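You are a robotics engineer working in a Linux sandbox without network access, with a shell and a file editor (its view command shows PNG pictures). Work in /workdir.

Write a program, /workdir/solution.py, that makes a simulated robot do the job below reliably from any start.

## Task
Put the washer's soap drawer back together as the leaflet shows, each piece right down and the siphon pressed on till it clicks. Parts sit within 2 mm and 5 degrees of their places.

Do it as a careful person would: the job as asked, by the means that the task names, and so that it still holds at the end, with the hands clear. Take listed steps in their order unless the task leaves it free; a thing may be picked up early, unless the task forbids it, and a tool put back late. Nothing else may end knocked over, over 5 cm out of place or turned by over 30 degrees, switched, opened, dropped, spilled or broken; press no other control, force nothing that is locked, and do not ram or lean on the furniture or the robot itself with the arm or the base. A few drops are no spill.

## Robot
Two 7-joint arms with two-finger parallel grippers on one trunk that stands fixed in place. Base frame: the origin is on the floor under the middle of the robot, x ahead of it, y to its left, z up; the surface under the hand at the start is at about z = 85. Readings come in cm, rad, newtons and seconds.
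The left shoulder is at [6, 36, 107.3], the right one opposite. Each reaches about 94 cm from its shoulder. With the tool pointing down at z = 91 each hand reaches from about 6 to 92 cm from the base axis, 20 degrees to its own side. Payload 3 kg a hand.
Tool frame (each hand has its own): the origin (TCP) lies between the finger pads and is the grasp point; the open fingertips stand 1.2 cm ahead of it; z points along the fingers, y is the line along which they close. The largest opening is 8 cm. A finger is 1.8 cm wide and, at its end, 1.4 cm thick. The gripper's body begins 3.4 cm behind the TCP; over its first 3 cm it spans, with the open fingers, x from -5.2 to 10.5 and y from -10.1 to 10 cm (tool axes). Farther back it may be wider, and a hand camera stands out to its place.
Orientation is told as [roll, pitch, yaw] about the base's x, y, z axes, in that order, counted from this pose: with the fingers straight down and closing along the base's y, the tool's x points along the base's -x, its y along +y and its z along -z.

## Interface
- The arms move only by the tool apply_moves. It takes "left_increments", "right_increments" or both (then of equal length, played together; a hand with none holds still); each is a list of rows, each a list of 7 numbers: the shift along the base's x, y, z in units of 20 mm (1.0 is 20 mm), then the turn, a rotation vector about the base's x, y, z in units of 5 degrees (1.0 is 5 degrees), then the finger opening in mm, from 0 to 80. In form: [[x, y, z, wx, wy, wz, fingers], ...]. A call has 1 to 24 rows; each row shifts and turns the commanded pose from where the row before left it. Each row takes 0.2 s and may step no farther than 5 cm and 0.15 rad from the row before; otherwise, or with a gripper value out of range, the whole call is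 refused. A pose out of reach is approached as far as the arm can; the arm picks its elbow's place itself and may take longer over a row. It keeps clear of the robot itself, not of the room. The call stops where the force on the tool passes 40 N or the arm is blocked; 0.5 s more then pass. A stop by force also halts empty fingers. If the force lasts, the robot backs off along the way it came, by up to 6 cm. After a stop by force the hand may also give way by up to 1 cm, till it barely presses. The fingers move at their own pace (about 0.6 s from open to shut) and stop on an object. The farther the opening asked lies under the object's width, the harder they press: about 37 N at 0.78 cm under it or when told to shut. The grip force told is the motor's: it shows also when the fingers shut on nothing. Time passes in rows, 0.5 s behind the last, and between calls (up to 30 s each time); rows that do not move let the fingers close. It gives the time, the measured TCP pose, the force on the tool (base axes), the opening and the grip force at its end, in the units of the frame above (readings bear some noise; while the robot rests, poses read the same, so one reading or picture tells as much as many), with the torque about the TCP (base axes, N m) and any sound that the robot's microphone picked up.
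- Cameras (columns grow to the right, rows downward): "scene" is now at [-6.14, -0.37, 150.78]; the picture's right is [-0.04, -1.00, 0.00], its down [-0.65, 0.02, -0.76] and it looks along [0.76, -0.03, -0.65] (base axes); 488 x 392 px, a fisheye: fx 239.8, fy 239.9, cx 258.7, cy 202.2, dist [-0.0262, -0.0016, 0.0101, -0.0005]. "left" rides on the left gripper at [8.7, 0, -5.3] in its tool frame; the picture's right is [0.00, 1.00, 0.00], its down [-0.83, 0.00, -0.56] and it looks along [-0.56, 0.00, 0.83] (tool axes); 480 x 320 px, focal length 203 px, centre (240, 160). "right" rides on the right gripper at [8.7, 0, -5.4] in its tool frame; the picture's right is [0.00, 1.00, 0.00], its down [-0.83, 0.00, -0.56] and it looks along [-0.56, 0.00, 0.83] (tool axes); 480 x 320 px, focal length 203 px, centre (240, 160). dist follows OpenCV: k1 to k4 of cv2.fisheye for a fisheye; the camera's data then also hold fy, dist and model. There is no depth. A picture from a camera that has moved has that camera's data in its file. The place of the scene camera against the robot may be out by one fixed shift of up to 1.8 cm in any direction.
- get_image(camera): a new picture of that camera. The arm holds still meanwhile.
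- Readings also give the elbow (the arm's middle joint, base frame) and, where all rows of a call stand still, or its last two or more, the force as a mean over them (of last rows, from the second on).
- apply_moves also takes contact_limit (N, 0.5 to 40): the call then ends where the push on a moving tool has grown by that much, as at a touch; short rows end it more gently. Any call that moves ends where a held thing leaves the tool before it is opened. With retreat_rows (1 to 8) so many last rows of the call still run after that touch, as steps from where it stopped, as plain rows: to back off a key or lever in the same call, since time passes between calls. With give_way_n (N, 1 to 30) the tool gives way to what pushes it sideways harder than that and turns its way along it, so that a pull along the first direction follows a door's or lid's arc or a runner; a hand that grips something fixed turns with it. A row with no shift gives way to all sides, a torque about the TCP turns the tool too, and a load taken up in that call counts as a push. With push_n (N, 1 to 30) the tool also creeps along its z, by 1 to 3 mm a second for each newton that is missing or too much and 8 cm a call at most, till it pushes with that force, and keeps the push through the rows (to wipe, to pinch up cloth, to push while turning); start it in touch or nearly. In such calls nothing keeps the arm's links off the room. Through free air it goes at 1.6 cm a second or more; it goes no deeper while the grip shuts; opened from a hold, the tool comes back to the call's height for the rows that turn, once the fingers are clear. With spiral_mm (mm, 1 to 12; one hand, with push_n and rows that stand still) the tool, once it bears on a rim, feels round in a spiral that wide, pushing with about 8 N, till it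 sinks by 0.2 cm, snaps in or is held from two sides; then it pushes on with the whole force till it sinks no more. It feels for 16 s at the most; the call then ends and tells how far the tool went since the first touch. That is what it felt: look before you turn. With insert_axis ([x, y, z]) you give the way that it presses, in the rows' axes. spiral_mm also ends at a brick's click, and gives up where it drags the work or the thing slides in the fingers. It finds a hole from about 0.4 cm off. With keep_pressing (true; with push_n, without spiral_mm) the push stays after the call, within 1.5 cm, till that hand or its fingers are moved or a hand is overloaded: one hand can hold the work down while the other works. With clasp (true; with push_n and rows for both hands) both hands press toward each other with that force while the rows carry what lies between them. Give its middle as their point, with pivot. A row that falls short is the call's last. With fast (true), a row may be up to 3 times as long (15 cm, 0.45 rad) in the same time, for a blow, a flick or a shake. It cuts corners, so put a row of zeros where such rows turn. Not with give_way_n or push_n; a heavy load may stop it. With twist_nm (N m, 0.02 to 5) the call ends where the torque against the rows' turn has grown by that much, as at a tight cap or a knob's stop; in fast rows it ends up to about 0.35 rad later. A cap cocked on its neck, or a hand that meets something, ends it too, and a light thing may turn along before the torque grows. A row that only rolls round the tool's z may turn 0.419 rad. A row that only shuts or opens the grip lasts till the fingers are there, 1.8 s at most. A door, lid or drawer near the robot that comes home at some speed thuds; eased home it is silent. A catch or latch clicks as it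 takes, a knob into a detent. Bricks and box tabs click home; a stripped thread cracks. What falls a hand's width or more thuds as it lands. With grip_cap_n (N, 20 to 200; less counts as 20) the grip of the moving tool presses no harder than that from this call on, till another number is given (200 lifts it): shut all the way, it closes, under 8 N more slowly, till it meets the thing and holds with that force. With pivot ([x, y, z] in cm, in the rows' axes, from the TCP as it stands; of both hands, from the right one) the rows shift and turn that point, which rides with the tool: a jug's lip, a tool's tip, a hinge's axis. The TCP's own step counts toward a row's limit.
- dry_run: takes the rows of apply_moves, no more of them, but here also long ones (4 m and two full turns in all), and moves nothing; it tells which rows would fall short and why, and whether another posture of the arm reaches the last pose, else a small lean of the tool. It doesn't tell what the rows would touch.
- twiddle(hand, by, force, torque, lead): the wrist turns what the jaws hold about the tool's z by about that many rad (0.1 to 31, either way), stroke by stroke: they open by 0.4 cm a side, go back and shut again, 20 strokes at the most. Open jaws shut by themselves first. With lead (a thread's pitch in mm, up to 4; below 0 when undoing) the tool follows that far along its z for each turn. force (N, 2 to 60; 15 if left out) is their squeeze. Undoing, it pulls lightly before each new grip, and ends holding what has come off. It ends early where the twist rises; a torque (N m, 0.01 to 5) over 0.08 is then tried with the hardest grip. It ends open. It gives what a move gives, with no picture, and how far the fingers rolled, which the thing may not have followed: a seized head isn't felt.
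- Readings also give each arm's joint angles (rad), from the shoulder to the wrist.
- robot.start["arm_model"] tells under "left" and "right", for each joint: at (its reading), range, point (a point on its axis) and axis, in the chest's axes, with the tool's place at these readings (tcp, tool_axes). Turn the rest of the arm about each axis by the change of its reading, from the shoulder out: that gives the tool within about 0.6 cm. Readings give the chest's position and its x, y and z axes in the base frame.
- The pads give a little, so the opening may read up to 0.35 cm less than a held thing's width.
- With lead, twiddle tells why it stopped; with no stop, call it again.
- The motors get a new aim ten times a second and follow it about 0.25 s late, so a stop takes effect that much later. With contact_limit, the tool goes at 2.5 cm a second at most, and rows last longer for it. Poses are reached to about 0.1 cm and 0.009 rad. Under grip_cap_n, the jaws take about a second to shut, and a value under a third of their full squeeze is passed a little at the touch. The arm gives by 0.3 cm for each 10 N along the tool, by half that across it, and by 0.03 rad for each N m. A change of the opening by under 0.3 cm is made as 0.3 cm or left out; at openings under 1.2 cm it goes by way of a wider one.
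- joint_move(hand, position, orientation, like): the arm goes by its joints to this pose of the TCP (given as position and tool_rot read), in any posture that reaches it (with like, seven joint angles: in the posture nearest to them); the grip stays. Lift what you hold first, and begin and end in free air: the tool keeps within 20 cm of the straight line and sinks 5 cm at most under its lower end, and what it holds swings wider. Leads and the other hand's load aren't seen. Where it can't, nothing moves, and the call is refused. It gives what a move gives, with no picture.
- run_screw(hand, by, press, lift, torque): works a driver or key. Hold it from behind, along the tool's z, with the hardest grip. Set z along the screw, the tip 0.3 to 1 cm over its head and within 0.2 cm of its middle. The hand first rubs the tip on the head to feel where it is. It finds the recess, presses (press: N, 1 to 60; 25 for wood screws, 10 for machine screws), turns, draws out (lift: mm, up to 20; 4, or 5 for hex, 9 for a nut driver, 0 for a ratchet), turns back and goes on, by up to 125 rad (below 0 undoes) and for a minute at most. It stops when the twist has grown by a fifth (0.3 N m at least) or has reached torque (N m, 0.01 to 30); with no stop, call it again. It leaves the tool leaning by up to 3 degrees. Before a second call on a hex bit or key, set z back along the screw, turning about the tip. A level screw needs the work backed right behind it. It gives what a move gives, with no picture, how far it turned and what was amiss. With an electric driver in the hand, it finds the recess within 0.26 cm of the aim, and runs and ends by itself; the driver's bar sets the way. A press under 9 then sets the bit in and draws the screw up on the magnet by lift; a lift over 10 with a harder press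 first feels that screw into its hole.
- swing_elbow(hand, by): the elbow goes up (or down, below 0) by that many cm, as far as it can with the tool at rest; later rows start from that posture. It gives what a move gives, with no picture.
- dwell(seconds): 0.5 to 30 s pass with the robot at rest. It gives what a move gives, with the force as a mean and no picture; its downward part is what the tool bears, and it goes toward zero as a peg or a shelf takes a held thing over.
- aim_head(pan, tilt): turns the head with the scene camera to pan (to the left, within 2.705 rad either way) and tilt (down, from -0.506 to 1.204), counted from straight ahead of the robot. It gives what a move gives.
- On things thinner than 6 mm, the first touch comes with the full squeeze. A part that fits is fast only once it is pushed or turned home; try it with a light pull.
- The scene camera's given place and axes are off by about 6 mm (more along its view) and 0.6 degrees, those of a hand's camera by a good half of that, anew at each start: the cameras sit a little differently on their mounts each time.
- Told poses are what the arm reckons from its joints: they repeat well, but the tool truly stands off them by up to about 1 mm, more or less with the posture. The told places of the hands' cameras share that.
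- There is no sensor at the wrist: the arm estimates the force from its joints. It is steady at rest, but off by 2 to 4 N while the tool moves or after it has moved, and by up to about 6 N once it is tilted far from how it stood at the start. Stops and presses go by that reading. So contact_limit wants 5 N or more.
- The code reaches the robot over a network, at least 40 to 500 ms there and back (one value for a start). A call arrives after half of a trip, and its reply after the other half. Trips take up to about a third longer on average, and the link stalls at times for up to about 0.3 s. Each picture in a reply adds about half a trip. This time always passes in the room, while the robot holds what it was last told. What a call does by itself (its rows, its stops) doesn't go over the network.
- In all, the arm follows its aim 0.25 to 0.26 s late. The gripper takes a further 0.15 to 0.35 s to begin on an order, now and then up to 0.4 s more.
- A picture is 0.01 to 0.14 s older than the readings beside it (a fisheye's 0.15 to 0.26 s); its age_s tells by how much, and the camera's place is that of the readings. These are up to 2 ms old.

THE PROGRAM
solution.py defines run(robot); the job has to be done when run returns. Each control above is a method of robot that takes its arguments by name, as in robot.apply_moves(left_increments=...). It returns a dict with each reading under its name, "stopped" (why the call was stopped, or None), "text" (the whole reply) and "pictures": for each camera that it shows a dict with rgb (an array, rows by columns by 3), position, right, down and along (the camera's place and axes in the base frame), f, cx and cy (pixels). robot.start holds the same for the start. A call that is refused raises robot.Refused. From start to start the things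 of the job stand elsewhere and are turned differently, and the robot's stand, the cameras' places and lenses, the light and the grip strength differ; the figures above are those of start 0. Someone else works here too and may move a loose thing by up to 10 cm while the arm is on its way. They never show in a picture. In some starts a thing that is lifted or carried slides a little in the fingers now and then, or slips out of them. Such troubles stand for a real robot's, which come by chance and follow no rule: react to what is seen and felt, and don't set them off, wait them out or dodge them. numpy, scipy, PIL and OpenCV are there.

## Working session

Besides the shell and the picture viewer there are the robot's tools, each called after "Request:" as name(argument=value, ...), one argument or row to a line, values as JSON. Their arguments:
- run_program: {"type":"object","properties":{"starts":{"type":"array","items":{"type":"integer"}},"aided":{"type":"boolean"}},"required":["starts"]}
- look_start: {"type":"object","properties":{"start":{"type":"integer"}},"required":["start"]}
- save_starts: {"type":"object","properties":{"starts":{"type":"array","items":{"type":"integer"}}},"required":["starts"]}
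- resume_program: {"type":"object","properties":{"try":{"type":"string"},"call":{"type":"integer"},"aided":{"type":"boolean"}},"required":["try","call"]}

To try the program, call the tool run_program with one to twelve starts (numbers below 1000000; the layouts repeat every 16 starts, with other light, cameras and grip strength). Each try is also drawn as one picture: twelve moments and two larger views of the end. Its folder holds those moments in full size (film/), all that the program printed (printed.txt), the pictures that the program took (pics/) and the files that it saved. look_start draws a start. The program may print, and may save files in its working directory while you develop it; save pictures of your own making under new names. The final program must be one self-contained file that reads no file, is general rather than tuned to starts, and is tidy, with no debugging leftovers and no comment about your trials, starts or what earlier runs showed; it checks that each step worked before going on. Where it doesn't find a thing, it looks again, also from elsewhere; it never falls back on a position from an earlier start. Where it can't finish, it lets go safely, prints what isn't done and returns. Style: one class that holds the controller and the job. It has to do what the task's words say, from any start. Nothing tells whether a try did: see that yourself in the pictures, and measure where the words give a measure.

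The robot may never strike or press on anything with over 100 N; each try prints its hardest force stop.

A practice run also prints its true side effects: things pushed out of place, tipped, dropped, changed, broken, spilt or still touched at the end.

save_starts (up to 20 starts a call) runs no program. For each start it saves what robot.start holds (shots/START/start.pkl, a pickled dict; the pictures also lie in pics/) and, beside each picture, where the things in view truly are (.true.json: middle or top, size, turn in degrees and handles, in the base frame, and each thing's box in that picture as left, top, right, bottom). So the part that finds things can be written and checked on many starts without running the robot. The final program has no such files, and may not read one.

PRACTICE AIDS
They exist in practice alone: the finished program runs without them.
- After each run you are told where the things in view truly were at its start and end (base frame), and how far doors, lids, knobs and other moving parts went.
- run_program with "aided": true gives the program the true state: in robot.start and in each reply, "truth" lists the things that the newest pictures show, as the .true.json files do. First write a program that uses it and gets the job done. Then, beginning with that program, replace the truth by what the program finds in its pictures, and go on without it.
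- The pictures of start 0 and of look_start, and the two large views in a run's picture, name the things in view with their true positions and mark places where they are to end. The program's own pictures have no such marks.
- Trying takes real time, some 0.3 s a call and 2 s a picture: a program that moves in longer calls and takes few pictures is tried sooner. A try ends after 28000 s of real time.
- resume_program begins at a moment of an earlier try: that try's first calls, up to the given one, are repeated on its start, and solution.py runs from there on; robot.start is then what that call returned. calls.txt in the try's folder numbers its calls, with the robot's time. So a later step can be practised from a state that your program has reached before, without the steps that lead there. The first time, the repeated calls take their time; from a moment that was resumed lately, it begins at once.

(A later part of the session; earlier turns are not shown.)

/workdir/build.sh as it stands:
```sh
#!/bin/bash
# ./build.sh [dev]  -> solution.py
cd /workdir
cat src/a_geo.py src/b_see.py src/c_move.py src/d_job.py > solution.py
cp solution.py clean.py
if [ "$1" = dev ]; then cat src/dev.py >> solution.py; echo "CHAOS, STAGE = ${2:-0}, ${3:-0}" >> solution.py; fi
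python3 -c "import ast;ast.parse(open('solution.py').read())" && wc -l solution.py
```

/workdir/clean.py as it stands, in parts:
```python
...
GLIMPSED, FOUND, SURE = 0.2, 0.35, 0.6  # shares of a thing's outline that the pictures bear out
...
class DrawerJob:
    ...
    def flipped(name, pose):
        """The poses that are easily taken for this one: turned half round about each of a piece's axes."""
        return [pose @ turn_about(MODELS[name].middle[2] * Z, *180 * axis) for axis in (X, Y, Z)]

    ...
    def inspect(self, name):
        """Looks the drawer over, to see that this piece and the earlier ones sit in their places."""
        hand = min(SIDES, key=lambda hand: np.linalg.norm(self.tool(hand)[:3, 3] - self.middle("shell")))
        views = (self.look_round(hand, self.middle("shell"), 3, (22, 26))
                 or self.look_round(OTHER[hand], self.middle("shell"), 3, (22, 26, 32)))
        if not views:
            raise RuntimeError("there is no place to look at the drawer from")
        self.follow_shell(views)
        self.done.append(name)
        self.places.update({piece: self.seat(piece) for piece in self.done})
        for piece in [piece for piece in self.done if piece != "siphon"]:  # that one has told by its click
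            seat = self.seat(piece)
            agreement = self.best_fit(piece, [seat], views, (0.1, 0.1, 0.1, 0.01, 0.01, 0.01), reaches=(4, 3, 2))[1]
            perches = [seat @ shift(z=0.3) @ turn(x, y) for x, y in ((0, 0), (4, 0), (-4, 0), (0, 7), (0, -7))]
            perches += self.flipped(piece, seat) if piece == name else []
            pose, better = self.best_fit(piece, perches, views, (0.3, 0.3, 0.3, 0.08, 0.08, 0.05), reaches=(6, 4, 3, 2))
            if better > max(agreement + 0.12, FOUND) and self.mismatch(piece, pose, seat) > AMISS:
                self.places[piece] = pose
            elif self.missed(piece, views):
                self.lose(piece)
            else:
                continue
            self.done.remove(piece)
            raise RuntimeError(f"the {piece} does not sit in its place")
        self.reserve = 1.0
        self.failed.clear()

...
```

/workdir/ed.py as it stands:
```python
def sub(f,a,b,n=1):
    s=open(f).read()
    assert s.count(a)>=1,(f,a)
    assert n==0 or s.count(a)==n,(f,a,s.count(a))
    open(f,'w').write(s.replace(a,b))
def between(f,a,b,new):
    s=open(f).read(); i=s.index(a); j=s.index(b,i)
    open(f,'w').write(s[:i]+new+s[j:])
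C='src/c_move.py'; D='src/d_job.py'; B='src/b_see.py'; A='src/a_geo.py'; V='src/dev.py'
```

```bash
cd /workdir && cat > p.py <<'E'
from ed import *
sub(D,'''            perches += self.flipped(piece, seat) if piece == name else []
''','''            if piece == name and agreement < SURE + 0.1:
                perches += self.flipped(piece, seat)
''')
E
PYTHONPATH=. python3 p.py && ./build.sh dev 0 0 && timeout 550 python3 t_plan.py 0 16 2>&1 | tail -18 | cut -c1-150; cat ev.sh
```

```text
1910 solution.py
0 [55.5 -4. ]  12s sip-l(1.8,2.9) HO cov-r(0.8,1.7) fro-l(1.6,0.2) |  OK
1 [80.5  6. ]  7s sip-r(1.8,1.4) HO cov-r(0.8,0.6) ASIDE cov-r(5.1,2.8) HO fro-l(1.6,0.1) |  OK
2 [70.5  6. ]  7s sip-r(1.8,1.8) HO cov-r(0.8,0.0) fro-l(1.6,0.0) |  OK
3 [70.5 -4. ]  12s sip-r(6.8,1.4) ASIDE sip-r(1.8,0.5) HO cov-r(0.8,0.0) fro-l(1.6,0.0) |  OK
4 [65.5 -9. ]  7s sip-r(1.8,3.4) HO cov-r(0.8,0.0) fro-l(1.6,0.0) |  OK
5 [65.5  6. ]  10s sip-r(1.8,2.5) HO cov-r(0.8,0.0) fro-l(1.6,0.0) |  OK
6 [70.5 -4. ]  14s sip-r(1.4,4.2) ASIDE sip-r(1.8,1.2) HO cov-r(0.8,0.4) fro-l(2.5,5.4) |  OK
7 [70.5  1. ]  6s sip-r(2.3,7.6) HO cov-r(0.8,1.2) fro-l(1.6,0.0) |  OK
8 [70.5  6. ]  8s sip-r(1.8,4.4) HO cov-r(0.8,0.0) fro-l(1.6,0.0) |  OK
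9 [70.5  1. ]  7s sip-r(1.8,1.2) HO cov-r(5.1,2.2) HO fro-l(1.6,0.0) |  OK
10 [65.5  6. ]  11s fro-l(1.6,0.0) ASIDE sip-r(1.8,0.1) HO cov-r(0.8,0.0) fro-l(1.6,0.4) |  OK
11 [60.5  1. ]  7s sip-r(1.8,0.1) HO cov-r(0.8,0.6) fro-l(1.6,0.0) |  OK
12 [65.5 -4. ]  12s HO fro-l(1.6,0.0) ASIDE sip-r(4.3,8.8) HO cov-r(0.8,0.0) fro-l(1.6,0.3) |  OK
13 [65.5 -4. ]  44s SLIDE-sip-r([-0.  -5.5],side,5) sip-r(1.8,5.4) HO cov-r(0.8,1.3) fro-l(1.9,3.1) |  OK
14 [70.5 -4. ]  9s sip-r(1.8,2.7) HO cov-r(0.8,0.0) fro-l(1.6,0.1) |  OK
15 [65.5  1. ]  12s fro-l(1.6,0.8) ASIDE sip-l(1.8,2.0) HO cov-r(0.8,0.6) fro-l(1.6,0.3) |  OK
#!/bin/bash
# ev.sh RUN [starts...] : events only
r=$(printf "%03d" $1); shift
for d in ${@:-$(ls -d /workdir/runs/${r}_start* | sed 's/.*start//' | sort -n)}; do
  echo "== $d: $(grep -h 'PICK\|HANDOVER\|INSERT\|ASIDE\|SEARCH\|SLIDE\|UNTWIST\|CHAOS\|Setback\|Giving\|Not done\|together\|Error' /workdir/runs/${r}_start$d/dev.txt | sed -E -e 's/^#([0-9]+) t=[0-9]+ (PICK|INSERT|SLIDE) (...)[a-z]* (.).*/\1\2-\3-\4/' -e 's/^#([0-9]+) t=[0-9]+ CHAOS drop (...)[a-z]* at/\1DROP-\2/' -e 's/^#([0-9]+) t=[0-9]+ ([A-Z]+).*/\1\2/' -e 's/Setback: (the )?(.*)\./(\2)/' -e 's/PICK-/P/; s/INSERT-/I/; s/HANDOVER/HO/; s/The drawer is back together./DONE/; s/has slipped out of the fingers/slip/' | tr '\n' ' ' | sed 's/  */ /g' | cut -c1-${W:-700})"
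done
```

Request:
run_program(
  starts=[110,112,777772,901232,200,201,202,203,205,207],
  aided=true,
)

```text
start 110: the program ran to its end; ended at 698 s after 367 calls; force stops 0; side effects: none; picture: runs/028_start110/film.png
truly, at the start (base frame, cm): liquid gate middle [65.3, 11.5, 89.4], turned -90.0 degrees; drawer divider middle [73.8, 11.5, 89.4], turned -90.0 degrees; softener cover middle [62.9, -24.4, 87.3], turned -111.0 degrees; drawer front middle [63.7, 18.2, 89.6], turned 115.0 degrees; softener siphon middle [79.3, -26.2, 87.0], turned 3.0 degrees; laundry brush middle [66.0, 33.0, 87.1], turned -80.0 degrees; laundry soap bar middle [66.0, 50.0, 86.7], turned -75.0 degrees; leaflet middle [86.7, 10.0, 99.7], turned -90.0 degrees
truly, at the end (base frame, cm): liquid gate middle [68.2, -8.7, 89.8], turned -89.0 degrees; drawer divider middle [73.5, -5.1, 89.8], turned -90.0 degrees; softener cover middle [73.6, -10.3, 91.7], turned -89.0 degrees; drawer front middle [70.3, 5.4, 89.8], turned -89.0 degrees; softener siphon middle [73.5, -12.3, 90.1], turned 89.0 degrees; laundry brush middle [66.0, 33.0, 87.1], turned -80.0 degrees; button blank middle [66.0, -53.0, 85.9], turned -90.0 degrees; laundry soap bar middle [66.0, 50.0, 86.7], turned -75.0 degrees; button blank middle [66.0, -57.0, 85.9], turned -90.0 degrees; button tray middle [68.0, -57.0, 86.2], turned -90.0 degrees; button blank middle [66.0, -61.0, 85.9], turned -90.0 degrees; belt buckle middle [70.5, -54.0, 85.7], turned -90.0 degrees; belt buckle middle [70.5, -60.0, 85.7], turned -90.0 degrees; ink pad middle [66.5, -73.0, 85.8], turned -90.0 degrees; plastic jug middle [68.0, 65.9, 91.3], turned 90.0 degrees
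truly, parts that move: button press lever turns from 0 (shut) to 45 (open) degrees: -0 at the start, -0 to -0 on the way, -0 at the end; press ram slides from 0 (shut) to 52 (open) mm: -0 at the start, -0 to -0 on the way, -0 at the end; ultrasonic timer turns from 0 (shut) to 270 (open) degrees: 0 at the start, 0 to 0 on the way, 0 at the end; sealer arm turns from -28 (shut) to 0 (open) degrees: -28 at the start, -28 to -28 on the way, -28 at the end; printer switch turns from 0 (shut) to 50 (open) degrees: -0 at the start, -0 to -0 on the way, -0 at the end
[160] Setback: the siphon has slipped out of the fingers.
[367] The drawer is back together.
[367] cpu 61 calls 367 pictures 57

start 112: the program ran to its end; ended at 593 s after 321 calls; force stops 0; side effects: none; picture: runs/028_start112/film.png
truly, at the start (base frame, cm): liquid gate middle [50.3, 11.5, 89.4], turned -90.0 degrees; drawer divider middle [58.8, 11.5, 89.4], turned -90.0 degrees; softener cover middle [66.2, -31.9, 86.8], turned 20.0 degrees; drawer front middle [49.9, 19.7, 89.6], turned 135.0 degrees; softener siphon middle [53.3, -25.0, 87.0], turned 168.0 degrees; leaflet middle [71.7, 10.0, 99.7], turned -90.0 degrees; laundry brush middle [51.0, 33.0, 87.1], turned -80.0 degrees; soap drawer shell middle [55.5, -5.2, 88.6], turned -90.0 degrees; button press lever middle [79.3, -20.1, 114.2], turned to -0.0 degrees (shut 0.0, open 45.0); drawer kit board middle [55.5, -4.0, 86.2], turned -90.0 degrees; printer switch middle [81.3, 43.0, 96.5], turned to -0.0 degrees (shut 0.0, open 50.0); press ram middle [80.0, -17.0, 99.8], slid to -0.0 (shut 0.0, open 5.2); button blank middle [51.0, -53.0, 85.9], turned -90.0 degrees; ultrasonic timer middle [75.7, -41.5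, 89.6], turned to 0.0 degrees (shut 0.0, open 270.0); belt buckle middle [55.5, -54.0, 85.7], turned -90.0 degrees; laundry soap bar middle [51.0, 50.0, 86.7], turned -75.0 degrees
truly, at the end (base frame, cm): liquid gate middle [53.1, -8.8, 89.8], turned -90.0 degrees; drawer divider middle [58.4, -5.3, 89.8], turned -90.0 degrees; softener cover middle [58.5, -10.4, 91.7], turned -90.0 degrees; drawer front middle [55.4, 5.2, 89.8], turned -90.0 degrees; softener siphon middle [58.5, -12.5, 90.1], turned -178.0 degrees; laundry brush middle [51.0, 33.0, 87.1], turned -80.0 degrees; button blank middle [51.0, -53.0, 85.9], turned -90.0 degrees; laundry soap bar middle [51.0, 50.0, 86.7], turned -75.0 degrees; button blank middle [51.0, -57.0, 85.9], turned -90.0 degrees; button tray middle [53.0, -57.0, 86.2], turned -90.0 degrees; button blank middle [51.0, -61.0, 85.9], turned -90.0 degrees; belt buckle middle [55.5, -54.0, 85.7], turned -90.0 degrees; belt buckle middle [55.5, -60.0, 85.7], turned -90.0 degrees; ink pad middle [51.5, -73.0, 85.8], turned -90.0 degrees; plastic jug middle [53.0, 65.9, 91.3], turned 90.0 degrees; ultrasonic timer middle [75.7, -41.5, 89.6], turned to 0.0 degrees (shut 0.0, open 270.0)
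truly, parts that move: button press lever turns from 0 (shut) to 45 (open) degrees: -0 at the start, -0 to -0 on the way, -0 at the end; printer switch turns from 0 (shut) to 50 (open) degrees: -0 at the start, -0 to -0 on the way, -0 at the end; press ram slides from 0 (shut) to 52 (open) mm: -0 at the start, -0 to -0 on the way, -0 at the end; ultrasonic timer turns from 0 (shut) to 270 (open) degrees: 0 at the start, 0 to 0 on the way, 0 at the end; laundry scale tare button slides from 0 (shut) to 2 (open) mm: -0 at the start, -0 to -0 on the way, -0 at the end; sealer arm turns from -28 (shut) to 0 (open) degrees: -28 at the start, -28 to -28 on the way, -28 at the end; till key 1 slides from 0 (shut) to 3 (open) mm: -0 at the start, -0 to -0 on the way, -0 at the end; till key 4 slides from 0 (shut) to 3 (open) mm: -0 at the start, -0 to -0 on the way, -0 at the end
[321] The drawer is back together.
[321] cpu 51 calls 321 pictures 52

start 777772: the program ran to its end; ended at 930 s after 444 calls; force stops 0; side effects: none; picture: runs/028_start777772/film.png
truly, at the start (base frame, cm): liquid gate middle [60.3, 11.5, 89.4], turned -90.0 degrees; drawer divider middle [68.8, 11.5, 89.4], turned -90.0 degrees; softener cover middle [62.2, -30.1, 87.3], turned 41.0 degrees; drawer front middle [65.4, 8.4, 89.6], turned -94.0 degrees; softener siphon middle [71.5, -18.6, 87.0], turned -130.0 degrees; button press lever middle [89.3, -20.1, 114.2], turned to -0.0 degrees (shut 0.0, open 45.0); soap drawer shell middle [65.5, -5.2, 88.6], turned -90.0 degrees; press ram middle [90.0, -17.0, 99.8], slid to -0.0 (shut 0.0, open 5.2); drawer kit board middle [65.5, -4.0, 86.2], turned -90.0 degrees; leaflet middle [81.7, 10.0, 99.7], turned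 -90.0 degrees; laundry brush middle [61.0, 33.0, 87.1], turned -80.0 degrees; ultrasonic timer middle [85.7, -41.5, 89.6], turned to 0.0 degrees (shut 0.0, open 270.0); button blank middle [61.0, -53.0, 85.9], turned -90.0 degrees; belt buckle middle [65.5, -54.0, 85.7], turned -90.0 degrees; button blank middle [61.0, -57.0, 85.9], turned -90.0 degrees; button tray middle [63.0, -57.0, 86.2], turned -90.0 degrees
truly, at the end (base frame, cm): liquid gate middle [63.3, -8.8, 89.8], turned 90.0 degrees; drawer divider middle [68.6, -5.2, 89.8], turned -90.0 degrees; softener cover middle [68.6, -10.3, 91.7], turned -90.0 degrees; drawer front middle [65.5, 5.2, 89.8], turned -90.0 degrees; softener siphon middle [68.6, -12.4, 90.1], turned -20.0 degrees; laundry brush middle [61.0, 33.0, 87.1], turned -80.0 degrees; button blank middle [61.0, -53.0, 85.9], turned -90.0 degrees; laundry soap bar middle [61.0, 50.0, 86.7], turned -75.0 degrees; button blank middle [61.0, -57.0, 85.9], turned -90.0 degrees; button tray middle [63.0, -57.0, 86.2], turned -90.0 degrees; button blank middle [61.0, -61.0, 85.9], turned -90.0 degrees; belt buckle middle [65.5, -54.0, 85.7], turned -90.0 degrees; belt buckle middle [65.5, -60.0, 85.7], turned -90.0 degrees; ink pad middle [61.5, -73.0, 85.8], turned -90.0 degrees; plastic jug middle [63.0, 65.9, 91.3], turned 90.0 degrees; ultrasonic timer middle [85.7, -41.5, 89.6], turned to 0.0 degrees (shut 0.0, open 270.0)
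truly, parts that move: button press lever turns from 0 (shut) to 45 (open) degrees: -0 at the start, -0 to -0 on the way, -0 at the end; press ram slides from 0 (shut) to 52 (open) mm: -0 at the start, -0 to -0 on the way, -0 at the end; ultrasonic timer turns from 0 (shut) to 270 (open) degrees: 0 at the start, 0 to 0 on the way, 0 at the end; laundry scale tare button slides from 0 (shut) to 2 (open) mm: -0 at the start, -0 to -0 on the way, -0 at the end; printer switch turns from 0 (shut) to 50 (open) degrees: -0 at the start, -0 to -0 on the way, -0 at the end; till key 2 slides from 0 (shut) to 3 (open) mm: -0 at the start, -0 to -0 on the way, -0 at the end; sealer arm turns from -28 (shut) to 0 (open) degrees: -28 at the start, -28 to -28 on the way, -28 at the end
[226] Setback: the siphon has slipped out of the fingers.
[388] Setback: the front has slipped out of the fingers.
[444] The drawer is back together.
[444] cpu 83 calls 444 pictures 67

start 901232: the program ran to its end; ended at 989 s after 516 calls; force stops 0; side effects: none; picture: runs/028_start901232/film.png
truly, at the start (base frame, cm): liquid gate middle [50.3, 11.5, 89.4], turned -90.0 degrees; drawer divider middle [58.8, 11.5, 89.4], turned -90.0 degrees; softener cover middle [66.2, -31.9, 86.8], turned 20.0 degrees; drawer front middle [49.9, 19.7, 89.6], turned 135.0 degrees; softener siphon middle [53.3, -25.0, 87.0], turned 168.0 degrees; button press lever middle [79.3, -20.1, 114.2], turned to -0.0 degrees (shut 0.0, open 45.0); sealer arm middle [80.4, 12.4, 102.1], turned to -28.0 degrees (shut -28.0, open 0.0); leaflet middle [71.7, 10.0, 99.7], turned -90.0 degrees; press ram middle [80.0, -17.0, 99.8], slid to -0.0 (shut 0.0, open 5.2); ultrasonic timer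 middle [75.7, -41.5, 89.6], turned to 0.0 degrees (shut 0.0, open 270.0); laundry brush middle [51.0, 33.0, 87.1], turned -80.0 degrees; printer switch middle [81.3, 43.0, 96.5], turned to -0.0 degrees (shut 0.0, open 50.0); soap drawer shell middle [55.5, -5.2, 88.6], turned -90.0 degrees; till key 1 middle [82.2, -53.8, 98.7], slid to -0.0 (shut 0.0, open 0.3); till key 4 middle [84.8, -53.8, 98.7], slid to -0.0 (shut 0.0, open 0.3); till key 2 middle [82.2, -56.4, 98.7], slid to -0.0 (shut 0.0, open 0.3)
truly, at the end (base frame, cm): liquid gate middle [53.2, -8.8, 89.8], turned -90.0 degrees; drawer divider middle [58.6, -5.3, 89.8], turned -90.0 degrees; softener cover middle [58.6, -10.6, 91.7], turned -90.0 degrees; drawer front middle [55.5, 5.3, 89.8], turned -90.0 degrees; softener siphon middle [58.6, -12.4, 90.1], turned -177.0 degrees; laundry brush middle [51.0, 33.0, 87.1], turned -80.0 degrees; button blank middle [51.0, -53.0, 85.9], turned -90.0 degrees; laundry soap bar middle [51.0, 50.0, 86.7], turned -75.0 degrees; button blank middle [51.0, -57.0, 85.9], turned -90.0 degrees; button tray middle [53.0, -57.0, 86.2], turned -90.0 degrees; button blank middle [51.0, -61.0, 85.9], turned -90.0 degrees; belt buckle middle [55.5, -54.0, 85.7], turned -90.0 degrees; belt buckle middle [55.5, -60.0, 85.7], turned -90.0 degrees; ink pad middle [51.5, -73.0, 85.8], turned -90.0 degrees; plastic jug middle [53.0, 65.9, 91.3], turned 90.0 degrees; ultrasonic timer middle [75.7, -41.5, 89.6], turned to 0.0 degrees (shut 0.0, open 270.0)
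truly, parts that move: button press lever turns from 0 (shut) to 45 (open) degrees: -0 at the start, -0 to -0 on the way, -0 at the end; sealer arm turns from -28 (shut) to 0 (open) degrees: -28 at the start, -28 to -28 on the way, -28 at the end; press ram slides from 0 (shut) to 52 (open) mm: -0 at the start, -0 to -0 on the way, -0 at the end; ultrasonic timer turns from 0 (shut) to 270 (open) degrees: 0 at the start, 0 to 0 on the way, 0 at the end; printer switch turns from 0 (shut) to 50 (open) degrees: -0 at the start, -0 to -0 on the way, -0 at the end; till key 1 slides from 0 (shut) to 3 (open) mm: -0 at the start, -0 to -0 on the way, -0 at the end; till key 4 slides from 0 (shut) to 3 (open) mm: -0 at the start, -0 to -0 on the way, -0 at the end; till key 2 slides from 0 (shut) to 3 (open) mm: -0 at the start, -0 to -0 on the way, -0 at the end
[70] Setback: the gate has slipped out of the fingers.
[131] Setback: the fingers missed the gate.
[361] Setback: the cover has slipped out of the fingers.
[455] Setback: the front has slipped out of the fingers.
[516] The drawer is back together.
[516] cpu 93 calls 516 pictures 77

start 200: the program ran to its end; ended at 593 s after 309 calls; force stops 0; side effects: none; picture: runs/028_start200/film.png
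truly, at the start (base frame, cm): liquid gate middle [65.3, 21.5, 89.4], turned -90.0 degrees; drawer divider middle [73.8, 21.5, 89.4], turned -90.0 degrees; softener cover middle [62.9, -12.3, 87.3], turned -108.0 degrees; drawer front middle [70.0, 29.0, 89.6], turned -64.0 degrees; softener siphon middle [79.5, -10.2, 87.0], turned 102.0 degrees; laundry brush middle [66.0, 43.0, 87.1], turned -80.0 degrees; leaflet middle [86.7, 20.0, 99.7], turned -90.0 degrees; soap drawer shell middle [70.5, 4.8, 88.6], turned -90.0 degrees; drawer kit board middle [70.5, 6.0, 86.2], turned -90.0 degrees; laundry soap bar middle [66.0, 60.0, 86.7], turned -75.0 degrees; button press lever middle [94.3, -10.1, 114.2], turned to -0.0 degrees (shut 0.0, open 45.0); button blank middle [66.0, -43.0, 85.9], turned -90.0 degrees; belt buckle middle [70.5, -44.0, 85.7], turned -90.0 degrees
truly, at the end (base frame, cm): liquid gate middle [68.2, 1.2, 89.8], turned 90.0 degrees; drawer divider middle [73.5, 4.8, 89.8], turned -90.0 degrees; softener cover middle [73.6, -0.5, 91.7], turned -90.0 degrees; drawer front middle [70.5, 15.3, 89.8], turned -90.0 degrees; softener siphon middle [73.5, -2.4, 90.1], turned -167.0 degrees; laundry brush middle [66.0, 43.0, 87.1], turned -80.0 degrees; button blank middle [66.0, -43.0, 85.9], turned -90.0 degrees; laundry soap bar middle [66.0, 60.0, 86.7], turned -75.0 degrees; button blank middle [66.0, -47.0, 85.9], turned -90.0 degrees; button tray middle [68.0, -47.0, 86.2], turned -90.0 degrees; button blank middle [66.0, -51.0, 85.9], turned -90.0 degrees; belt buckle middle [70.5, -44.0, 85.7], turned -90.0 degrees; belt buckle middle [70.5, -50.0, 85.7], turned -90.0 degrees; ink pad middle [66.5, -63.0, 85.8], turned -90.0 degrees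; plastic jug middle [68.0, 75.9, 91.3], turned 90.0 degrees
truly, parts that move: button press lever turns from 0 (shut) to 45 (open) degrees: -0 at the start, -0 to -0 on the way, -0 at the end; laundry scale tare button slides from 0 (shut) to 2 (open) mm: -0 at the start, -0 to -0 on the way, -0 at the end; press ram slides from 0 (shut) to 52 (open) mm: -0 at the start, -0 to -0 on the way, -0 at the end; ultrasonic timer turns from 0 (shut) to 270 (open) degrees: 0 at the start, 0 to 0 on the way, 0 at the end; sealer arm turns from -28 (shut) to 0 (open) degrees: -28 at the start, -28 to -28 on the way, -28 at the end; printer switch turns from 0 (shut) to 50 (open) degrees: -0 at the start, -0 to -0 on the way, -0 at the end
[309] The drawer is back together.
[309] cpu 48 calls 309 pictures 48

start 201: the program ran to its end; ended at 878 s after 395 calls; force stops 0; side effects: none; picture: runs/028_start201/film.png
truly, at the start (base frame, cm): liquid gate middle [65.3, 16.5, 89.4], turned -90.0 degrees; drawer divider middle [73.8, 16.5, 89.4], turned -90.0 degrees; softener cover middle [80.6, -19.7, 87.2], turned 154.0 degrees; drawer front middle [66.5, 25.3, 89.6], turned -88.0 degrees; softener siphon middle [61.4, -20.3, 87.0], turned 110.0 degrees; laundry brush middle [66.0, 38.0, 87.1], turned -80.0 degrees; soap drawer shell middle [70.5, -0.2, 88.6], turned -90.0 degrees; button blank middle [66.0, -48.0, 85.9], turned -90.0 degrees; drawer kit board middle [70.5, 1.0, 86.2], turned -90.0 degrees; button blank middle [66.0, -52.0, 85.9], turned -90.0 degrees; belt buckle middle [70.5, -49.0, 85.7], turned -90.0 degrees; leaflet middle [86.7, 15.0, 99.7], turned -90.0 degrees; button tray middle [68.0, -52.0, 86.2], turned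 -90.0 degrees
truly, at the end (base frame, cm): liquid gate middle [68.2, -3.8, 89.8], turned -90.0 degrees; drawer divider middle [73.6, -0.2, 89.8], turned -89.0 degrees; softener cover middle [73.5, -5.3, 91.7], turned -90.0 degrees; drawer front middle [70.5, 10.3, 89.8], turned -90.0 degrees; softener siphon middle [73.6, -7.4, 90.1], turned -150.0 degrees; laundry brush middle [66.0, 38.0, 87.1], turned -80.0 degrees; button blank middle [66.0, -48.0, 85.9], turned -90.0 degrees; laundry soap bar middle [66.0, 55.0, 86.7], turned -75.0 degrees; button blank middle [66.0, -52.0, 85.9], turned -90.0 degrees; button tray middle [68.0, -52.0, 86.2], turned -90.0 degrees; button blank middle [66.0, -56.0, 85.9], turned -90.0 degrees; belt buckle middle [70.5, -49.0, 85.7], turned -90.0 degrees; belt buckle middle [70.5, -55.0, 85.7], turned -90.0 degrees; ink pad middle [66.5, -68.0, 85.8], turned -90.0 degrees; plastic jug middle [68.0, 70.9, 91.3], turned 90.0 degrees
truly, parts that move: laundry scale tare button slides from 0 (shut) to 2 (open) mm: -0 at the start, -0 to -0 on the way, -0 at the end; button press lever turns from 0 (shut) to 45 (open) degrees: -0 at the start, -0 to -0 on the way, -0 at the end; press ram slides from 0 (shut) to 52 (open) mm: -0 at the start, -0 to -0 on the way, -0 at the end; ultrasonic timer turns from 0 (shut) to 270 (open) degrees: 0 at the start, 0 to 0 on the way, 0 at the end; till key 3 slides from 0 (shut) to 3 (open) mm: -0 at the start, -0 to -0 on the way, -0 at the end; sealer arm turns from -28 (shut) to 0 (open) degrees: -28 at the start, -28 to -28 on the way, -28 at the end; printer switch turns from 0 (shut) to 50 (open) degrees: -0 at the start, -0 to -0 on the way, -0 at the end; till key 4 slides from 0 (shut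) to 3 (open) mm: -0 at the start, -0 to -0 on the way, -0 at the end
[223] Setback: not where it was: cover.
[395] The drawer is back together.
[395] cpu 103 calls 395 pictures 65

start 202: the program ran to its end; ended at 760 s after 387 calls; force stops 0; side effects: none; picture: runs/028_start202/film.png
truly, at the start (base frame, cm): liquid gate middle [60.3, 21.5, 89.4], turned -90.0 degrees; drawer divider middle [68.8, 21.5, 89.4], turned -90.0 degrees; softener cover middle [57.0, -16.8, 87.3], turned -136.0 degrees; drawer front middle [62.6, 26.1, 89.6], turned 78.0 degrees; softener siphon middle [67.6, -16.4, 87.0], turned -171.0 degrees; leaflet middle [81.7, 20.0, 99.7], turned -90.0 degrees; laundry brush middle [61.0, 43.0, 87.1], turned -80.0 degrees; soap drawer shell middle [65.5, 4.8, 88.6], turned -90.0 degrees; drawer kit board middle [65.5, 6.0, 86.2], turned -90.0 degrees; button blank middle [61.0, -43.0, 85.9], turned -90.0 degrees; button press lever middle [89.3, -10.1, 114.2], turned to -0.0 degrees (shut 0.0, open 45.0); belt buckle middle [65.5, -44.0, 85.7], turned -90.0 degrees; button blank middle [61.0, -47.0, 85.9], turned -90.0 degrees; button tray middle [63.0, -47.0, 86.2], turned -90.0 degrees; press ram middle [90.0, -7.0, 99.8], slid to -0.0 (shut 0.0, open 5.2); ultrasonic timer middle [85.7, -31.5, 89.6], turned to 0.0 degrees (shut 0.0, open 270.0)
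truly, at the end (base frame, cm): liquid gate middle [63.3, 1.3, 89.8], turned -90.0 degrees; drawer divider middle [68.6, 4.8, 89.8], turned -89.0 degrees; softener cover middle [68.7, -0.3, 91.7], turned -90.0 degrees; drawer front middle [65.6, 15.3, 89.8], turned -90.0 degrees; softener siphon middle [68.6, -2.4, 90.1], turned -151.0 degrees; laundry brush middle [61.0, 43.0, 87.1], turned -80.0 degrees; button blank middle [61.0, -43.0, 85.9], turned -90.0 degrees; laundry soap bar middle [61.0, 60.0, 86.7], turned -75.0 degrees; button blank middle [61.0, -47.0, 85.9], turned -90.0 degrees; button tray middle [63.0, -47.0, 86.2], turned -90.0 degrees; button blank middle [61.0, -51.0, 85.9], turned -90.0 degrees; belt buckle middle [65.5, -44.0, 85.7], turned -90.0 degrees; belt buckle middle [65.5, -50.0, 85.7], turned -90.0 degrees; ink pad middle [61.5, -63.0, 85.8], turned -90.0 degrees; plastic jug middle [63.0, 75.9, 91.3], turned 90.0 degrees; ultrasonic timer middle [85.7, -31.5, 89.6], turned to 0.0 degrees (shut 0.0, open 270.0)
truly, parts that move: button press lever turns from 0 (shut) to 45 (open) degrees: -0 at the start, -0 to -0 on the way, -0 at the end; press ram slides from 0 (shut) to 52 (open) mm: -0 at the start, -0 to -0 on the way, -0 at the end; ultrasonic timer turns from 0 (shut) to 270 (open) degrees: 0 at the start, 0 to 0 on the way, 0 at the end; laundry scale tare button slides from 0 (shut) to 2 (open) mm: -0 at the start, -0 to -0 on the way, -0 at the end; sealer arm turns from -28 (shut) to 0 (open) degrees: -28 at the start, -28 to -28 on the way, -28 at the end; printer switch turns from 0 (shut) to 50 (open) degrees: -0 at the start, -0 to -0 on the way, -0 at the end
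[150] Setback: the divider has slipped out of the fingers.
[387] The drawer is back together.
[387] cpu 66 calls 387 pictures 64

start 203: the program ran to its end; ended at 731 s after 345 calls; force stops 0; side effects: none; picture: runs/028_start203/film.png
truly, at the start (base frame, cm): liquid gate middle [55.3, 16.5, 89.4], turned -90.0 degrees; drawer divider middle [63.8, 16.5, 89.4], turned -90.0 degrees; softener cover middle [54.7, -17.4, 87.3], turned 178.0 degrees; drawer front middle [60.7, 21.8, 89.6], turned -72.0 degrees; softener siphon middle [61.7, -25.1, 87.0], turned -149.0 degrees; laundry brush middle [56.0, 38.0, 87.1], turned -80.0 degrees; leaflet middle [76.7, 15.0, 99.7], turned -90.0 degrees; button press lever middle [84.3, -15.1, 114.2], turned to -0.0 degrees (shut 0.0, open 45.0); soap drawer shell middle [60.5, -0.2, 88.6], turned -90.0 degrees; drawer kit board middle [60.5, 1.0, 86.2], turned -90.0 degrees; press ram middle [85.0, -12.0, 99.8], slid to -0.0 (shut 0.0, open 5.2); laundry soap bar middle [56.0, 55.0, 86.7], turned -75.0 degrees; button blank middle [56.0, -48.0, 85.9], turned -90.0 degrees
truly, at the end (base frame, cm): liquid gate middle [58.3, -3.7, 89.8], turned -90.0 degrees; drawer divider middle [63.6, -0.2, 89.8], turned -90.0 degrees; softener cover middle [63.6, -5.3, 91.7], turned -90.0 degrees; drawer front middle [60.5, 10.3, 89.8], turned -90.0 degrees; softener siphon middle [63.6, -7.4, 90.1], turned 50.0 degrees; laundry brush middle [56.0, 38.0, 87.1], turned -80.0 degrees; button blank middle [56.0, -48.0, 85.9], turned -90.0 degrees; laundry soap bar middle [56.0, 55.0, 86.7], turned -75.0 degrees; button blank middle [56.0, -52.0, 85.9], turned -90.0 degrees; button tray middle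 [58.0, -52.0, 86.2], turned -90.0 degrees; button blank middle [56.0, -56.0, 85.9], turned -90.0 degrees; belt buckle middle [60.5, -49.0, 85.7], turned -90.0 degrees; belt buckle middle [60.5, -55.0, 85.7], turned -90.0 degrees; ink pad middle [56.5, -68.0, 85.8], turned -90.0 degrees; plastic jug middle [58.0, 70.9, 91.3], turned 90.0 degrees; ultrasonic timer middle [80.7, -36.5, 89.6], turned to 0.0 degrees (shut 0.0, open 270.0)
truly, parts that move: button press lever turns from 0 (shut) to 45 (open) degrees: -0 at the start, -0 to -0 on the way, -0 at the end; press ram slides from 0 (shut) to 52 (open) mm: -0 at the start, -0 to -0 on the way, -0 at the end; laundry scale tare button slides from 0 (shut) to 2 (open) mm: -0 at the start, -0 to -0 on the way, -0 at the end; ultrasonic timer turns from 0 (shut) to 270 (open) degrees: 0 at the start, 0 to 0 on the way, 0 at the end; sealer arm turns from -28 (shut) to 0 (open) degrees: -28 at the start, -28 to -28 on the way, -28 at the end
[155] Setback: not where it was: siphon.
[345] The drawer is back together.
[345] cpu 59 calls 345 pictures 57

start 205: the program ran to its end; ended at 742 s after 321 calls; force stops 0; side effects: none; picture: runs/028_start205/film.png
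truly, at the start (base frame, cm): liquid gate middle [60.3, 11.5, 89.4], turned -90.0 degrees; drawer divider middle [68.8, 11.5, 89.4], turned -90.0 degrees; softener cover middle [58.2, -26.2, 87.3], turned 95.0 degrees; drawer front middle [69.3, 23.4, 89.6], turned 6.0 degrees; softener siphon middle [74.6, -14.2, 87.0], turned -18.0 degrees; soap drawer shell middle [65.5, -5.2, 88.6], turned -90.0 degrees; laundry brush middle [61.0, 33.0, 87.1], turned -80.0 degrees; drawer kit board middle [65.5, -4.0, 86.2], turned -90.0 degrees; button press lever middle [89.3, -20.1, 114.2], turned to -0.0 degrees (shut 0.0, open 45.0); leaflet middle [81.7, 10.0, 99.7], turned -90.0 degrees; laundry soap bar middle [61.0, 50.0, 86.7], turned -75.0 degrees; print key middle [91.0, 37.0, 95.7], slid to -0.0 (shut 0.0, open 0.3); press ram middle [90.0, -17.0, 99.8], slid to -0.0 (shut 0.0, open 5.2); printer switch middle [91.3, 43.0, 96.5], turned to -0.0 degrees (shut 0.0, open 50.0); button blank middle [61.0, -53.0, 85.9], turned -90.0 degrees; belt buckle middle [65.5, -54.0, 85.7], turned -90.0 degrees
truly, at the end (base frame, cm): liquid gate middle [63.3, -8.7, 89.8], turned -89.0 degrees; drawer divider middle [68.5, -5.2, 89.8], turned -89.0 degrees; softener cover middle [68.6, -10.3, 91.7], turned -90.0 degrees; drawer front middle [65.6, 5.3, 89.8], turned -90.0 degrees; softener siphon middle [68.6, -12.4, 90.1], turned 174.0 degrees; laundry brush middle [61.0, 33.0, 87.1], turned -80.0 degrees; button blank middle [61.0, -53.0, 85.9], turned -90.0 degrees; laundry soap bar middle [61.0, 50.0, 86.7], turned -75.0 degrees; button blank middle [61.0, -57.0, 85.9], turned -90.0 degrees; button tray middle [63.0, -57.0, 86.2], turned -90.0 degrees; button blank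 middle [61.0, -61.0, 85.9], turned -90.0 degrees; belt buckle middle [65.5, -54.0, 85.7], turned -90.0 degrees; belt buckle middle [65.5, -60.0, 85.7], turned -90.0 degrees; ink pad middle [61.5, -73.0, 85.8], turned -90.0 degrees; plastic jug middle [63.0, 65.9, 91.3], turned 90.0 degrees; ultrasonic timer middle [85.7, -41.5, 89.6], turned to 0.0 degrees (shut 0.0, open 270.0)
truly, parts that move: button press lever turns from 0 (shut) to 45 (open) degrees: -0 at the start, -0 to -0 on the way, -0 at the end; print key slides from 0 (shut) to 3 (open) mm: -0 at the start, -0 to -0 on the way, -0 at the end; press ram slides from 0 (shut) to 52 (open) mm: -0 at the start, -0 to -0 on the way, -0 at the end; printer switch turns from 0 (shut) to 50 (open) degrees: -0 at the start, -0 to -0 on the way, -0 at the end; laundry scale tare button slides from 0 (shut) to 2 (open) mm: -0 at the start, -0 to -0 on the way, -0 at the end; ultrasonic timer turns from 0 (shut) to 270 (open) degrees: 0 at the start, 0 to 0 on the way, 0 at the end; sealer arm turns from -28 (shut) to 0 (open) degrees: -28 at the start, -28 to -28 on the way, -28 at the end
[321] The drawer is back together.
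[321] cpu 51 calls 321 pictures 50

start 207: the program ran to its end; ended at 1135 s after 568 calls; force stops 0; side effects: none; picture: runs/028_start207/film.png
truly, at the start (base frame, cm): liquid gate middle [60.3, 16.5, 89.4], turned -90.0 degrees; drawer divider middle [68.8, 16.5, 89.4], turned -90.0 degrees; softener cover middle [70.3, -27.7, 87.2], turned -16.0 degrees; drawer front middle [61.4, 19.5, 89.6], turned 92.0 degrees; softener siphon middle [60.9, -15.2, 87.0], turned 130.0 degrees; laundry brush middle [61.0, 38.0, 87.1], turned -80.0 degrees; button press lever middle [89.3, -15.1, 114.2], turned to -0.0 degrees (shut 0.0, open 45.0); leaflet middle [81.7, 15.0, 99.7], turned -90.0 degrees; laundry soap bar middle [61.0, 55.0, 86.7], turned -75.0 degrees; soap drawer shell middle [65.5, -0.2, 88.6], turned -90.0 degrees; drawer kit board middle [65.5, 1.0, 86.2], turned -90.0 degrees; button blank middle [61.0, -48.0, 85.9], turned -90.0 degrees; press ram middle [90.0, -12.0, 99.8], slid to -0.0 (shut 0.0, open 5.2); print key middle [91.0, 42.0, 95.7], slid to -0.0 (shut 0.0, open 0.3); belt buckle middle [65.5, -49.0, 85.7], turned -90.0 degrees; button blank middle [61.0, -52.0, 85.9], turned -90.0 degrees
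truly, at the end (base frame, cm): liquid gate middle [63.3, -3.8, 89.8], turned -89.0 degrees; drawer divider middle [68.6, -0.2, 89.8], turned -90.0 degrees; softener cover middle [68.7, -5.5, 91.7], turned -90.0 degrees; drawer front middle [65.5, 10.2, 89.8], turned -90.0 degrees; softener siphon middle [68.6, -7.5, 90.1], turned 175.0 degrees; laundry brush middle [61.0, 38.0, 87.1], turned -80.0 degrees; button blank middle [61.0, -48.0, 85.9], turned -90.0 degrees; laundry soap bar middle [61.0, 55.0, 86.7], turned -75.0 degrees; button blank middle [61.0, -52.0, 85.9], turned -90.0 degrees; button tray middle [63.0, -52.0, 86.2], turned -90.0 degrees; button blank middle [61.0, -56.0, 85.9], turned -90.0 degrees; belt buckle middle [65.5, -49.0, 85.7], turned -90.0 degrees; belt buckle middle [65.5, -55.0, 85.7], turned -90.0 degrees; ink pad middle [61.5, -68.0, 85.8], turned -90.0 degrees; plastic jug middle [63.0, 70.9, 91.3], turned 90.0 degrees; ultrasonic timer middle [85.7, -36.5, 89.6], turned to 0.0 degrees (shut 0.0, open 270.0)
truly, parts that move: button press lever turns from 0 (shut) to 45 (open) degrees: -0 at the start, -0 to -0 on the way, -0 at the end; press ram slides from 0 (shut) to 52 (open) mm: -0 at the start, -0 to -0 on the way, -0 at the end; print key slides from 0 (shut) to 3 (open) mm: -0 at the start, -0 to -0 on the way, -0 at the end; laundry scale tare button slides from 0 (shut) to 2 (open) mm: -0 at the start, -0 to -0 on the way, -0 at the end; ultrasonic timer turns from 0 (shut) to 270 (open) degrees: 0 at the start, 0 to 0 on the way, 0 at the end; sealer arm turns from -28 (shut) to 0 (open) degrees: -28 at the start, -28 to -28 on the way, -28 at the end; till drawer slides from 0 (shut) to 140 (open) mm: 0 at the start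, 0 to 0 on the way, 0 at the end
[313] Setback: the front has slipped out of the fingers.
[370] Setback: not where it was: front.
[503] Setback: the right hand has no free way.
[568] The drawer is back together.
[568] cpu 217 calls 568 pictures 87
```

```bash
cd /workdir
W=900 ./ev.sh 28 207 901232 201; grep -h "LOWERED" runs/028_start*/dev.txt | awk '{print $2,$4}' | sort | uniq -c
```

```text
== 207: 55Pfro-l 68ASIDE 75SEARCH 91Pgat-l 103Igat-l 133Pdiv-l 145Idiv-l 173Psip-r 189HO 209Isip-l 246Pcov-r 261Icov-r 297Pfro-l 310Ifro-l (front slip) 313UNTWIST 317SEARCH 332Pfro-l 343Ifro-l (front slip) 346SEARCH 363Pfro-r (not where it was: front) 370SEARCH 387Pfro-l 398HO 417Ifro-r (front slip) 421SEARCH 436Pfro-l 447HO (front slip) 450SEARCH 464Pfro-l 475HO 495UNTWIST 498Ifro-r (right hand has no free way) 503UNTWIST (front slip) 507SEARCH 523Pfro-r 534Ifro-r DONE 
== 901232: 54Pgat-l 67Igat-l (gate slip) 70SEARCH 84Pgat-l 96Igat-l (gate slip) 100SEARCH 114Pgat-r (fingers missed the gate) 131SEARCH 149Pgat-r 164HO 185Igat-l 204UNTWIST 221UNTWIST 225Pdiv-l 236Idiv-l 265Psip-r 280UNTWIST 283HO 304Isip-l 343Pcov-r 358Icov-r (cover slip) 361SEARCH 377Pcov-r 390Icov-r 417UNTWIST 433Pfro-l 448UNTWIST 451Ifro-l (front slip) 455SEARCH 471Pfro-l 482Ifro-l DONE 
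== 201: 55Pgat-l 68Igat-l 99Pdiv-l 111Idiv-l 139Psip-r 154HO 176Isip-l 216Pcov-r (not where it was: cover) 223SEARCH 240SLIDE-cov-r 272SEARCH 284Pcov-r 295HO 319Icov-l 351Pfro-l 363Ifro-l DONE 
     50 LOWERED calls
```

```bash
cd /workdir && cat t14.py | head -40; sed -n '/^#297 /,$p' runs/028_start207/dev.txt | grep -v " fit \| shell \[" | cut -c1-175 | head -70
```

```text
"""real slips: path length / time since grasp, where it was and where it landed (shell frame)"""
import glob,re,sys
from rp import *
for d in sorted(glob.glob('runs/*_start*')):
    run=tuple(map(int,re.findall(r'\d+',d)))
    if run[0]<int(sys.argv[1]) or not glob.glob(d+'/snaps.pkl'): continue
    try: log,snaps=data(run)
    except Exception: continue
    for n,(name,k,o) in enumerate(log):
        if name=='apply_moves' and 'left the tool' in o['text']:
            h='left' if 'left_increments' in k else 'right'
            m=n; L=0; p=np.array(o[h+'_position'])
            while m>0:
                m-=1; nm,kk,oo=log[m]
                if h+'_position' not in oo: continue
                q=np.array(oo[h+'_position']); L+=np.linalg.norm(p-q); p=q
                if nm=='apply_moves' and h+'_increments' in kk and kk[h+'_increments'][0][6]>0: break
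            pn=max([x for x in snaps if x<n],default=None)
            if pn is None: continue
            st=pickle.loads(snaps[pn]); sh=np.array([*st[1]['places']['shell'][:2,3],86.1])
            txt=open(d+'/dev.txt').read()
            ev=[x for x in re.findall(r'#(\d+) t=\d+ (PICK|HANDOVER|INSERT|ASIDE|UNTWIST|CHAOS) ?(\w*)',txt) if int(x[0])<n]
            piece=[x[2] for x in ev if x[1]=='PICK'][-1] if any(x[1]=='PICK' for x in ev) else '?'
            if ev and ev[-1][1]=='CHAOS': continue
            t=next((t for kq in range(n+1,min(n+60,len(log))) for t in (log[kq][2].get('truth') or []) if NAMES.get(t['name'])==piece and log[kq][0]=='get_image'),None)
            print(run,n,piece,ev[-1][1][:3],f"L{L:.0f} t{o['time']-oo['time']:.0f}",(np.array(o[h+'_position'])-sh).round(0),'->',t and ((np.array(t['centre'])-sh).round(0),t['tilt']))
#297 t=540 PICK front left cost 0.3 open 3.2 w 1.6 [45.48 22.72 92.12 -0.34 20.06  0.57] in piece [-0.12  0.    7.04] [ 0.34  0.   -0.94]
   #306 left [45.49, 22.76, 93.63] F[1.7, -0.9, 1.0] gap 3.19 
   #307 left [45.49, 22.76, 92.11] F[0.5, -0.6, 0.9] gap 3.19 
#310 t=562 INSERT front left [  65.42   10.64   93.4     0.23  -20.28 -179.37] 2.8 tilt 0
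   #313 left [48.16, 22.08, 96.0] F[-0.6, -0.9, 1.3] gap 0.0 stopped in row 14 (left hand): the held thing left the tool; the commanded pose is now the measured one
Setback: the front has slipped out of the fingers.
#313 t=567 UNTWIST left [107.03 -31.11 -87.32 133.73 -27.22  66.18  15.99]
   now [-10.31 -25.61   7.79 136.99   3.5   68.3   -4.3 ] -0.396, 2.55, -0.209, 1.054, 0.047] right_elbow: [-0.7, -41.39, 138.79] chest position: [0.0, 0.01, 107.31] chest axe
#317 t=574 SEARCH front
#332 t=599 PICK front left cost 0.2 open 3.2 w 1.6 [47.65 21.06 92.04  0.58 10.18 -6.76] in piece [-0.06  0.    6.94] [ 0.17  0.   -0.98]
   #339 left [47.7, 21.11, 93.49] F[-0.1, -0.5, 1.4] gap 3.16 
   #340 left [47.71, 21.08, 92.06] F[0.5, -0.1, 0.2] gap 3.16 
#343 t=624 INSERT front left [  65.48   10.64   93.35    0.12   -9.88 -179.37] 2.8 tilt 0
   #346 left [49.18, 20.62, 96.09] F[0.1, -0.1, 0.7] gap 0.0 stopped in row 13 (left hand): the held thing left the tool; the commanded pose is now the measured one
Setback: the front has slipped out of the fingers.
#346 t=628 SEARCH front
#363 t=659 PICK front right cost 1.6 open 8.0 w 7.0 [ 49.18  16.76  86.52   0.35  -0.08 158.77] in piece [-2.  -0.6  3.5] [0. 1. 0.]
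Setback: not where it was: front.
#370 t=703 SEARCH front
#387 t=732 PICK front left cost 1.5 open 8.0 w 7.0 [ 43.34  26.11  86.51   0.19  -0.15 -18.97] in piece [ 2.  -0.6  3.5] [0. 1. 0.]
   #394 left [43.41, 26.06, 87.93] F[2.9, -1.8, 2.2] gap 8.0 
   #395 left [43.36, 26.1, 86.44] F[2.1, -1.4, 1.2] gap 8.0 
#398 t=773 HANDOVER [ 48.03   1.68  91.85 -45.     0.   -10.  ] [51.97 -1.68 94.41 45.   -0.    0.01]
   hold change [-0.03 -0.03  0.01] [0.43 0.05 0.  ] | front [50.02  1.25 91.9 ] yaw 89.9 tilt 45.1 | err [0.02 0.05 0.  ] yaw 90.0 tilt 45 age 0
   #410 right [51.92, -1.68, 94.4] F[-0.5, 0.6, 0.5] gap 3.39 
#417 t=803 INSERT front right [ 62.99  10.62  93.3    0.12 -10.06 180.63] 2.8 tilt 0
   #421 right [48.93, -1.18, 99.84] F[1.0, 1.1, 0.7] gap 0.0 stopped in row 8 (right hand): the held thing left the tool; the commanded pose is now the measured one
Setback: the front has slipped out of the fingers.
#421 t=808 SEARCH front
#436 t=833 PICK front left cost 0.5 open 8.0 w 7.0 [46.77  3.07 86.5   0.1   0.07 -4.12] in piece [ 2.  -0.6  3.5] [0. 1. 0.]
   #443 left [46.9, 3.03, 87.97] F[0.4, -0.4, 3.4] gap 7.97 
   #444 left [46.92, 3.02, 86.53] F[1.1, -1.2, 2.8] gap 7.97 
#447 t=882 HANDOVER [ 48.08   1.71  91.89 -44.99   0.   -10.  ] [51.92 -1.71 94.37 44.99 -0.    0.07]
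   #450 left [48.09, 1.8, 92.61] F[1.1, 1.6, -0.2] gap 0.0 stopped in row 14 (left hand): the held thing left the tool; the commanded pose is now the measured one
Setback: the front has slipped out of the fingers.
#450 t=888 SEARCH front
#464 t=908 PICK front left cost 0.6 open 8.0 w 7.0 [47.2  -2.57 86.89  0.23 -4.42  6.98] in piece [ 2.  -0.6  3.5] [0. 1. 0.]
   #471 left [47.27, -2.6, 88.35] F[0.9, -1.1, 2.0] gap 8.0 
   #472 left [47.26, -2.5, 86.81] F[0.7, -0.7, 2.4] gap 8.0 
#475 t=958 HANDOVER [ 48.07   1.67  91.85 -44.99  -0.   -10.  ] [ 51.93  -1.67  94.41  44.99  -0.   180.11]
   hold change [-0.1   0.01  0.02] [-0.28  0.14  0.15] | front [50.12  1.24 91.92] yaw 90.4 tilt 46.1 | err [0.02 0.04 0.02] yaw 90.0 tilt 46 age 0
   #488 right [52.02, -1.77, 94.41] F[-0.3, 1.4, 0.1] gap 3.39 
#495 t=995 UNTWIST left [-121.93   52.31  121.41  142.38  -43.72   76.32   25.73]
   now [-10.6  -25.38   8.08 136.88   3.72  68.58  -4.81] .845, 2.36, 0.539, 0.267, -3.231] right_elbow: [25.99, -42.81, 132.2] chest position: [-0.01, 0.01, 107.31] chest axe
#498 t=1002 INSERT front right [ 62.97  10.62  93.35   0.12 -10.16   0.63] 2.8 tilt 0
   dry: right hand would fall short: row 15, 16, 17, 18, 19, 20, 21 (row 15: joint 1 at its end (1 is at the shoulder); short by 0.8 cm and 0.122 rad; another posture o
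   dry: right hand would fall short: row 15, 16, 17, 18, 19, 20, 21 (row 15: joint 1 at its end (1 is at the shoulder); short by 0.8 cm and 0.122 rad; another posture o
   dry: right hand would fall short: row 16, 17, 18, 19, 20, 21, 22 (row 16: joint 1 at its end (1 is at the shoulder); short by 0.7 cm and 0.087 rad; another posture o
Setback: the right hand has no free way.
#503 t=1003 UNTWIST right [ 139.11  -33.98 -105.71  135.22   30.88   15.3  -185.12]
   #507 right [48.23, -29.08, 109.2] F[-0.6, 0.2, -0.1] gap 0.0 heard: thud | stopped in row 22 (right hand): the held thing left the tool; the commanded pose is now the measu
Setback: the front has slipped out of the fingers.
#507 t=1016 SEARCH front
#523 t=1043 PICK front right cost 1.7 open 3.2 w 1.6 [ 50.54 -24.37  91.98   7.91  -6.14  52.55] in piece [-0.06  0.    6.94] [ 0.17  0.   -0.98]
   #530 right [50.56, -24.36, 93.52] F[-0.1, 0.7, -0.5] gap 3.19 
   #531 right [50.59, -24.34, 92.01] F[-0.6, 0.0, 1.4] gap 3.19 
#534 t=1068 INSERT front right [ 65.5   10.65  93.32   0.12 -10.07   0.63] 2.8 tilt 0
   hold change [ 0.02  0.03 -0.03] [-0.04 -0.03  0.04] | front [65.5  10.31 96.69] yaw -89.4 tilt 0.2 | err [-0.    0.01  0.09] yaw -89.0 tilt 1 age 0
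   #548 right [65.51, 10.57, 93.99] F[-1.0, -0.4, 0.3] gap 1.57 
   #549 right [65.52, 10.57, 93.3] F[-0.8, 0.9, 1.2] gap 1.57 stopped in row 11 (right hand): the force on the tool changed by as much as was asked; the commanded pose now lie
#549 LOWERED True calls 3 off [-0.   0.   0.1]
The drawer is back together.
cpu 217 calls 568 pictures 87
```

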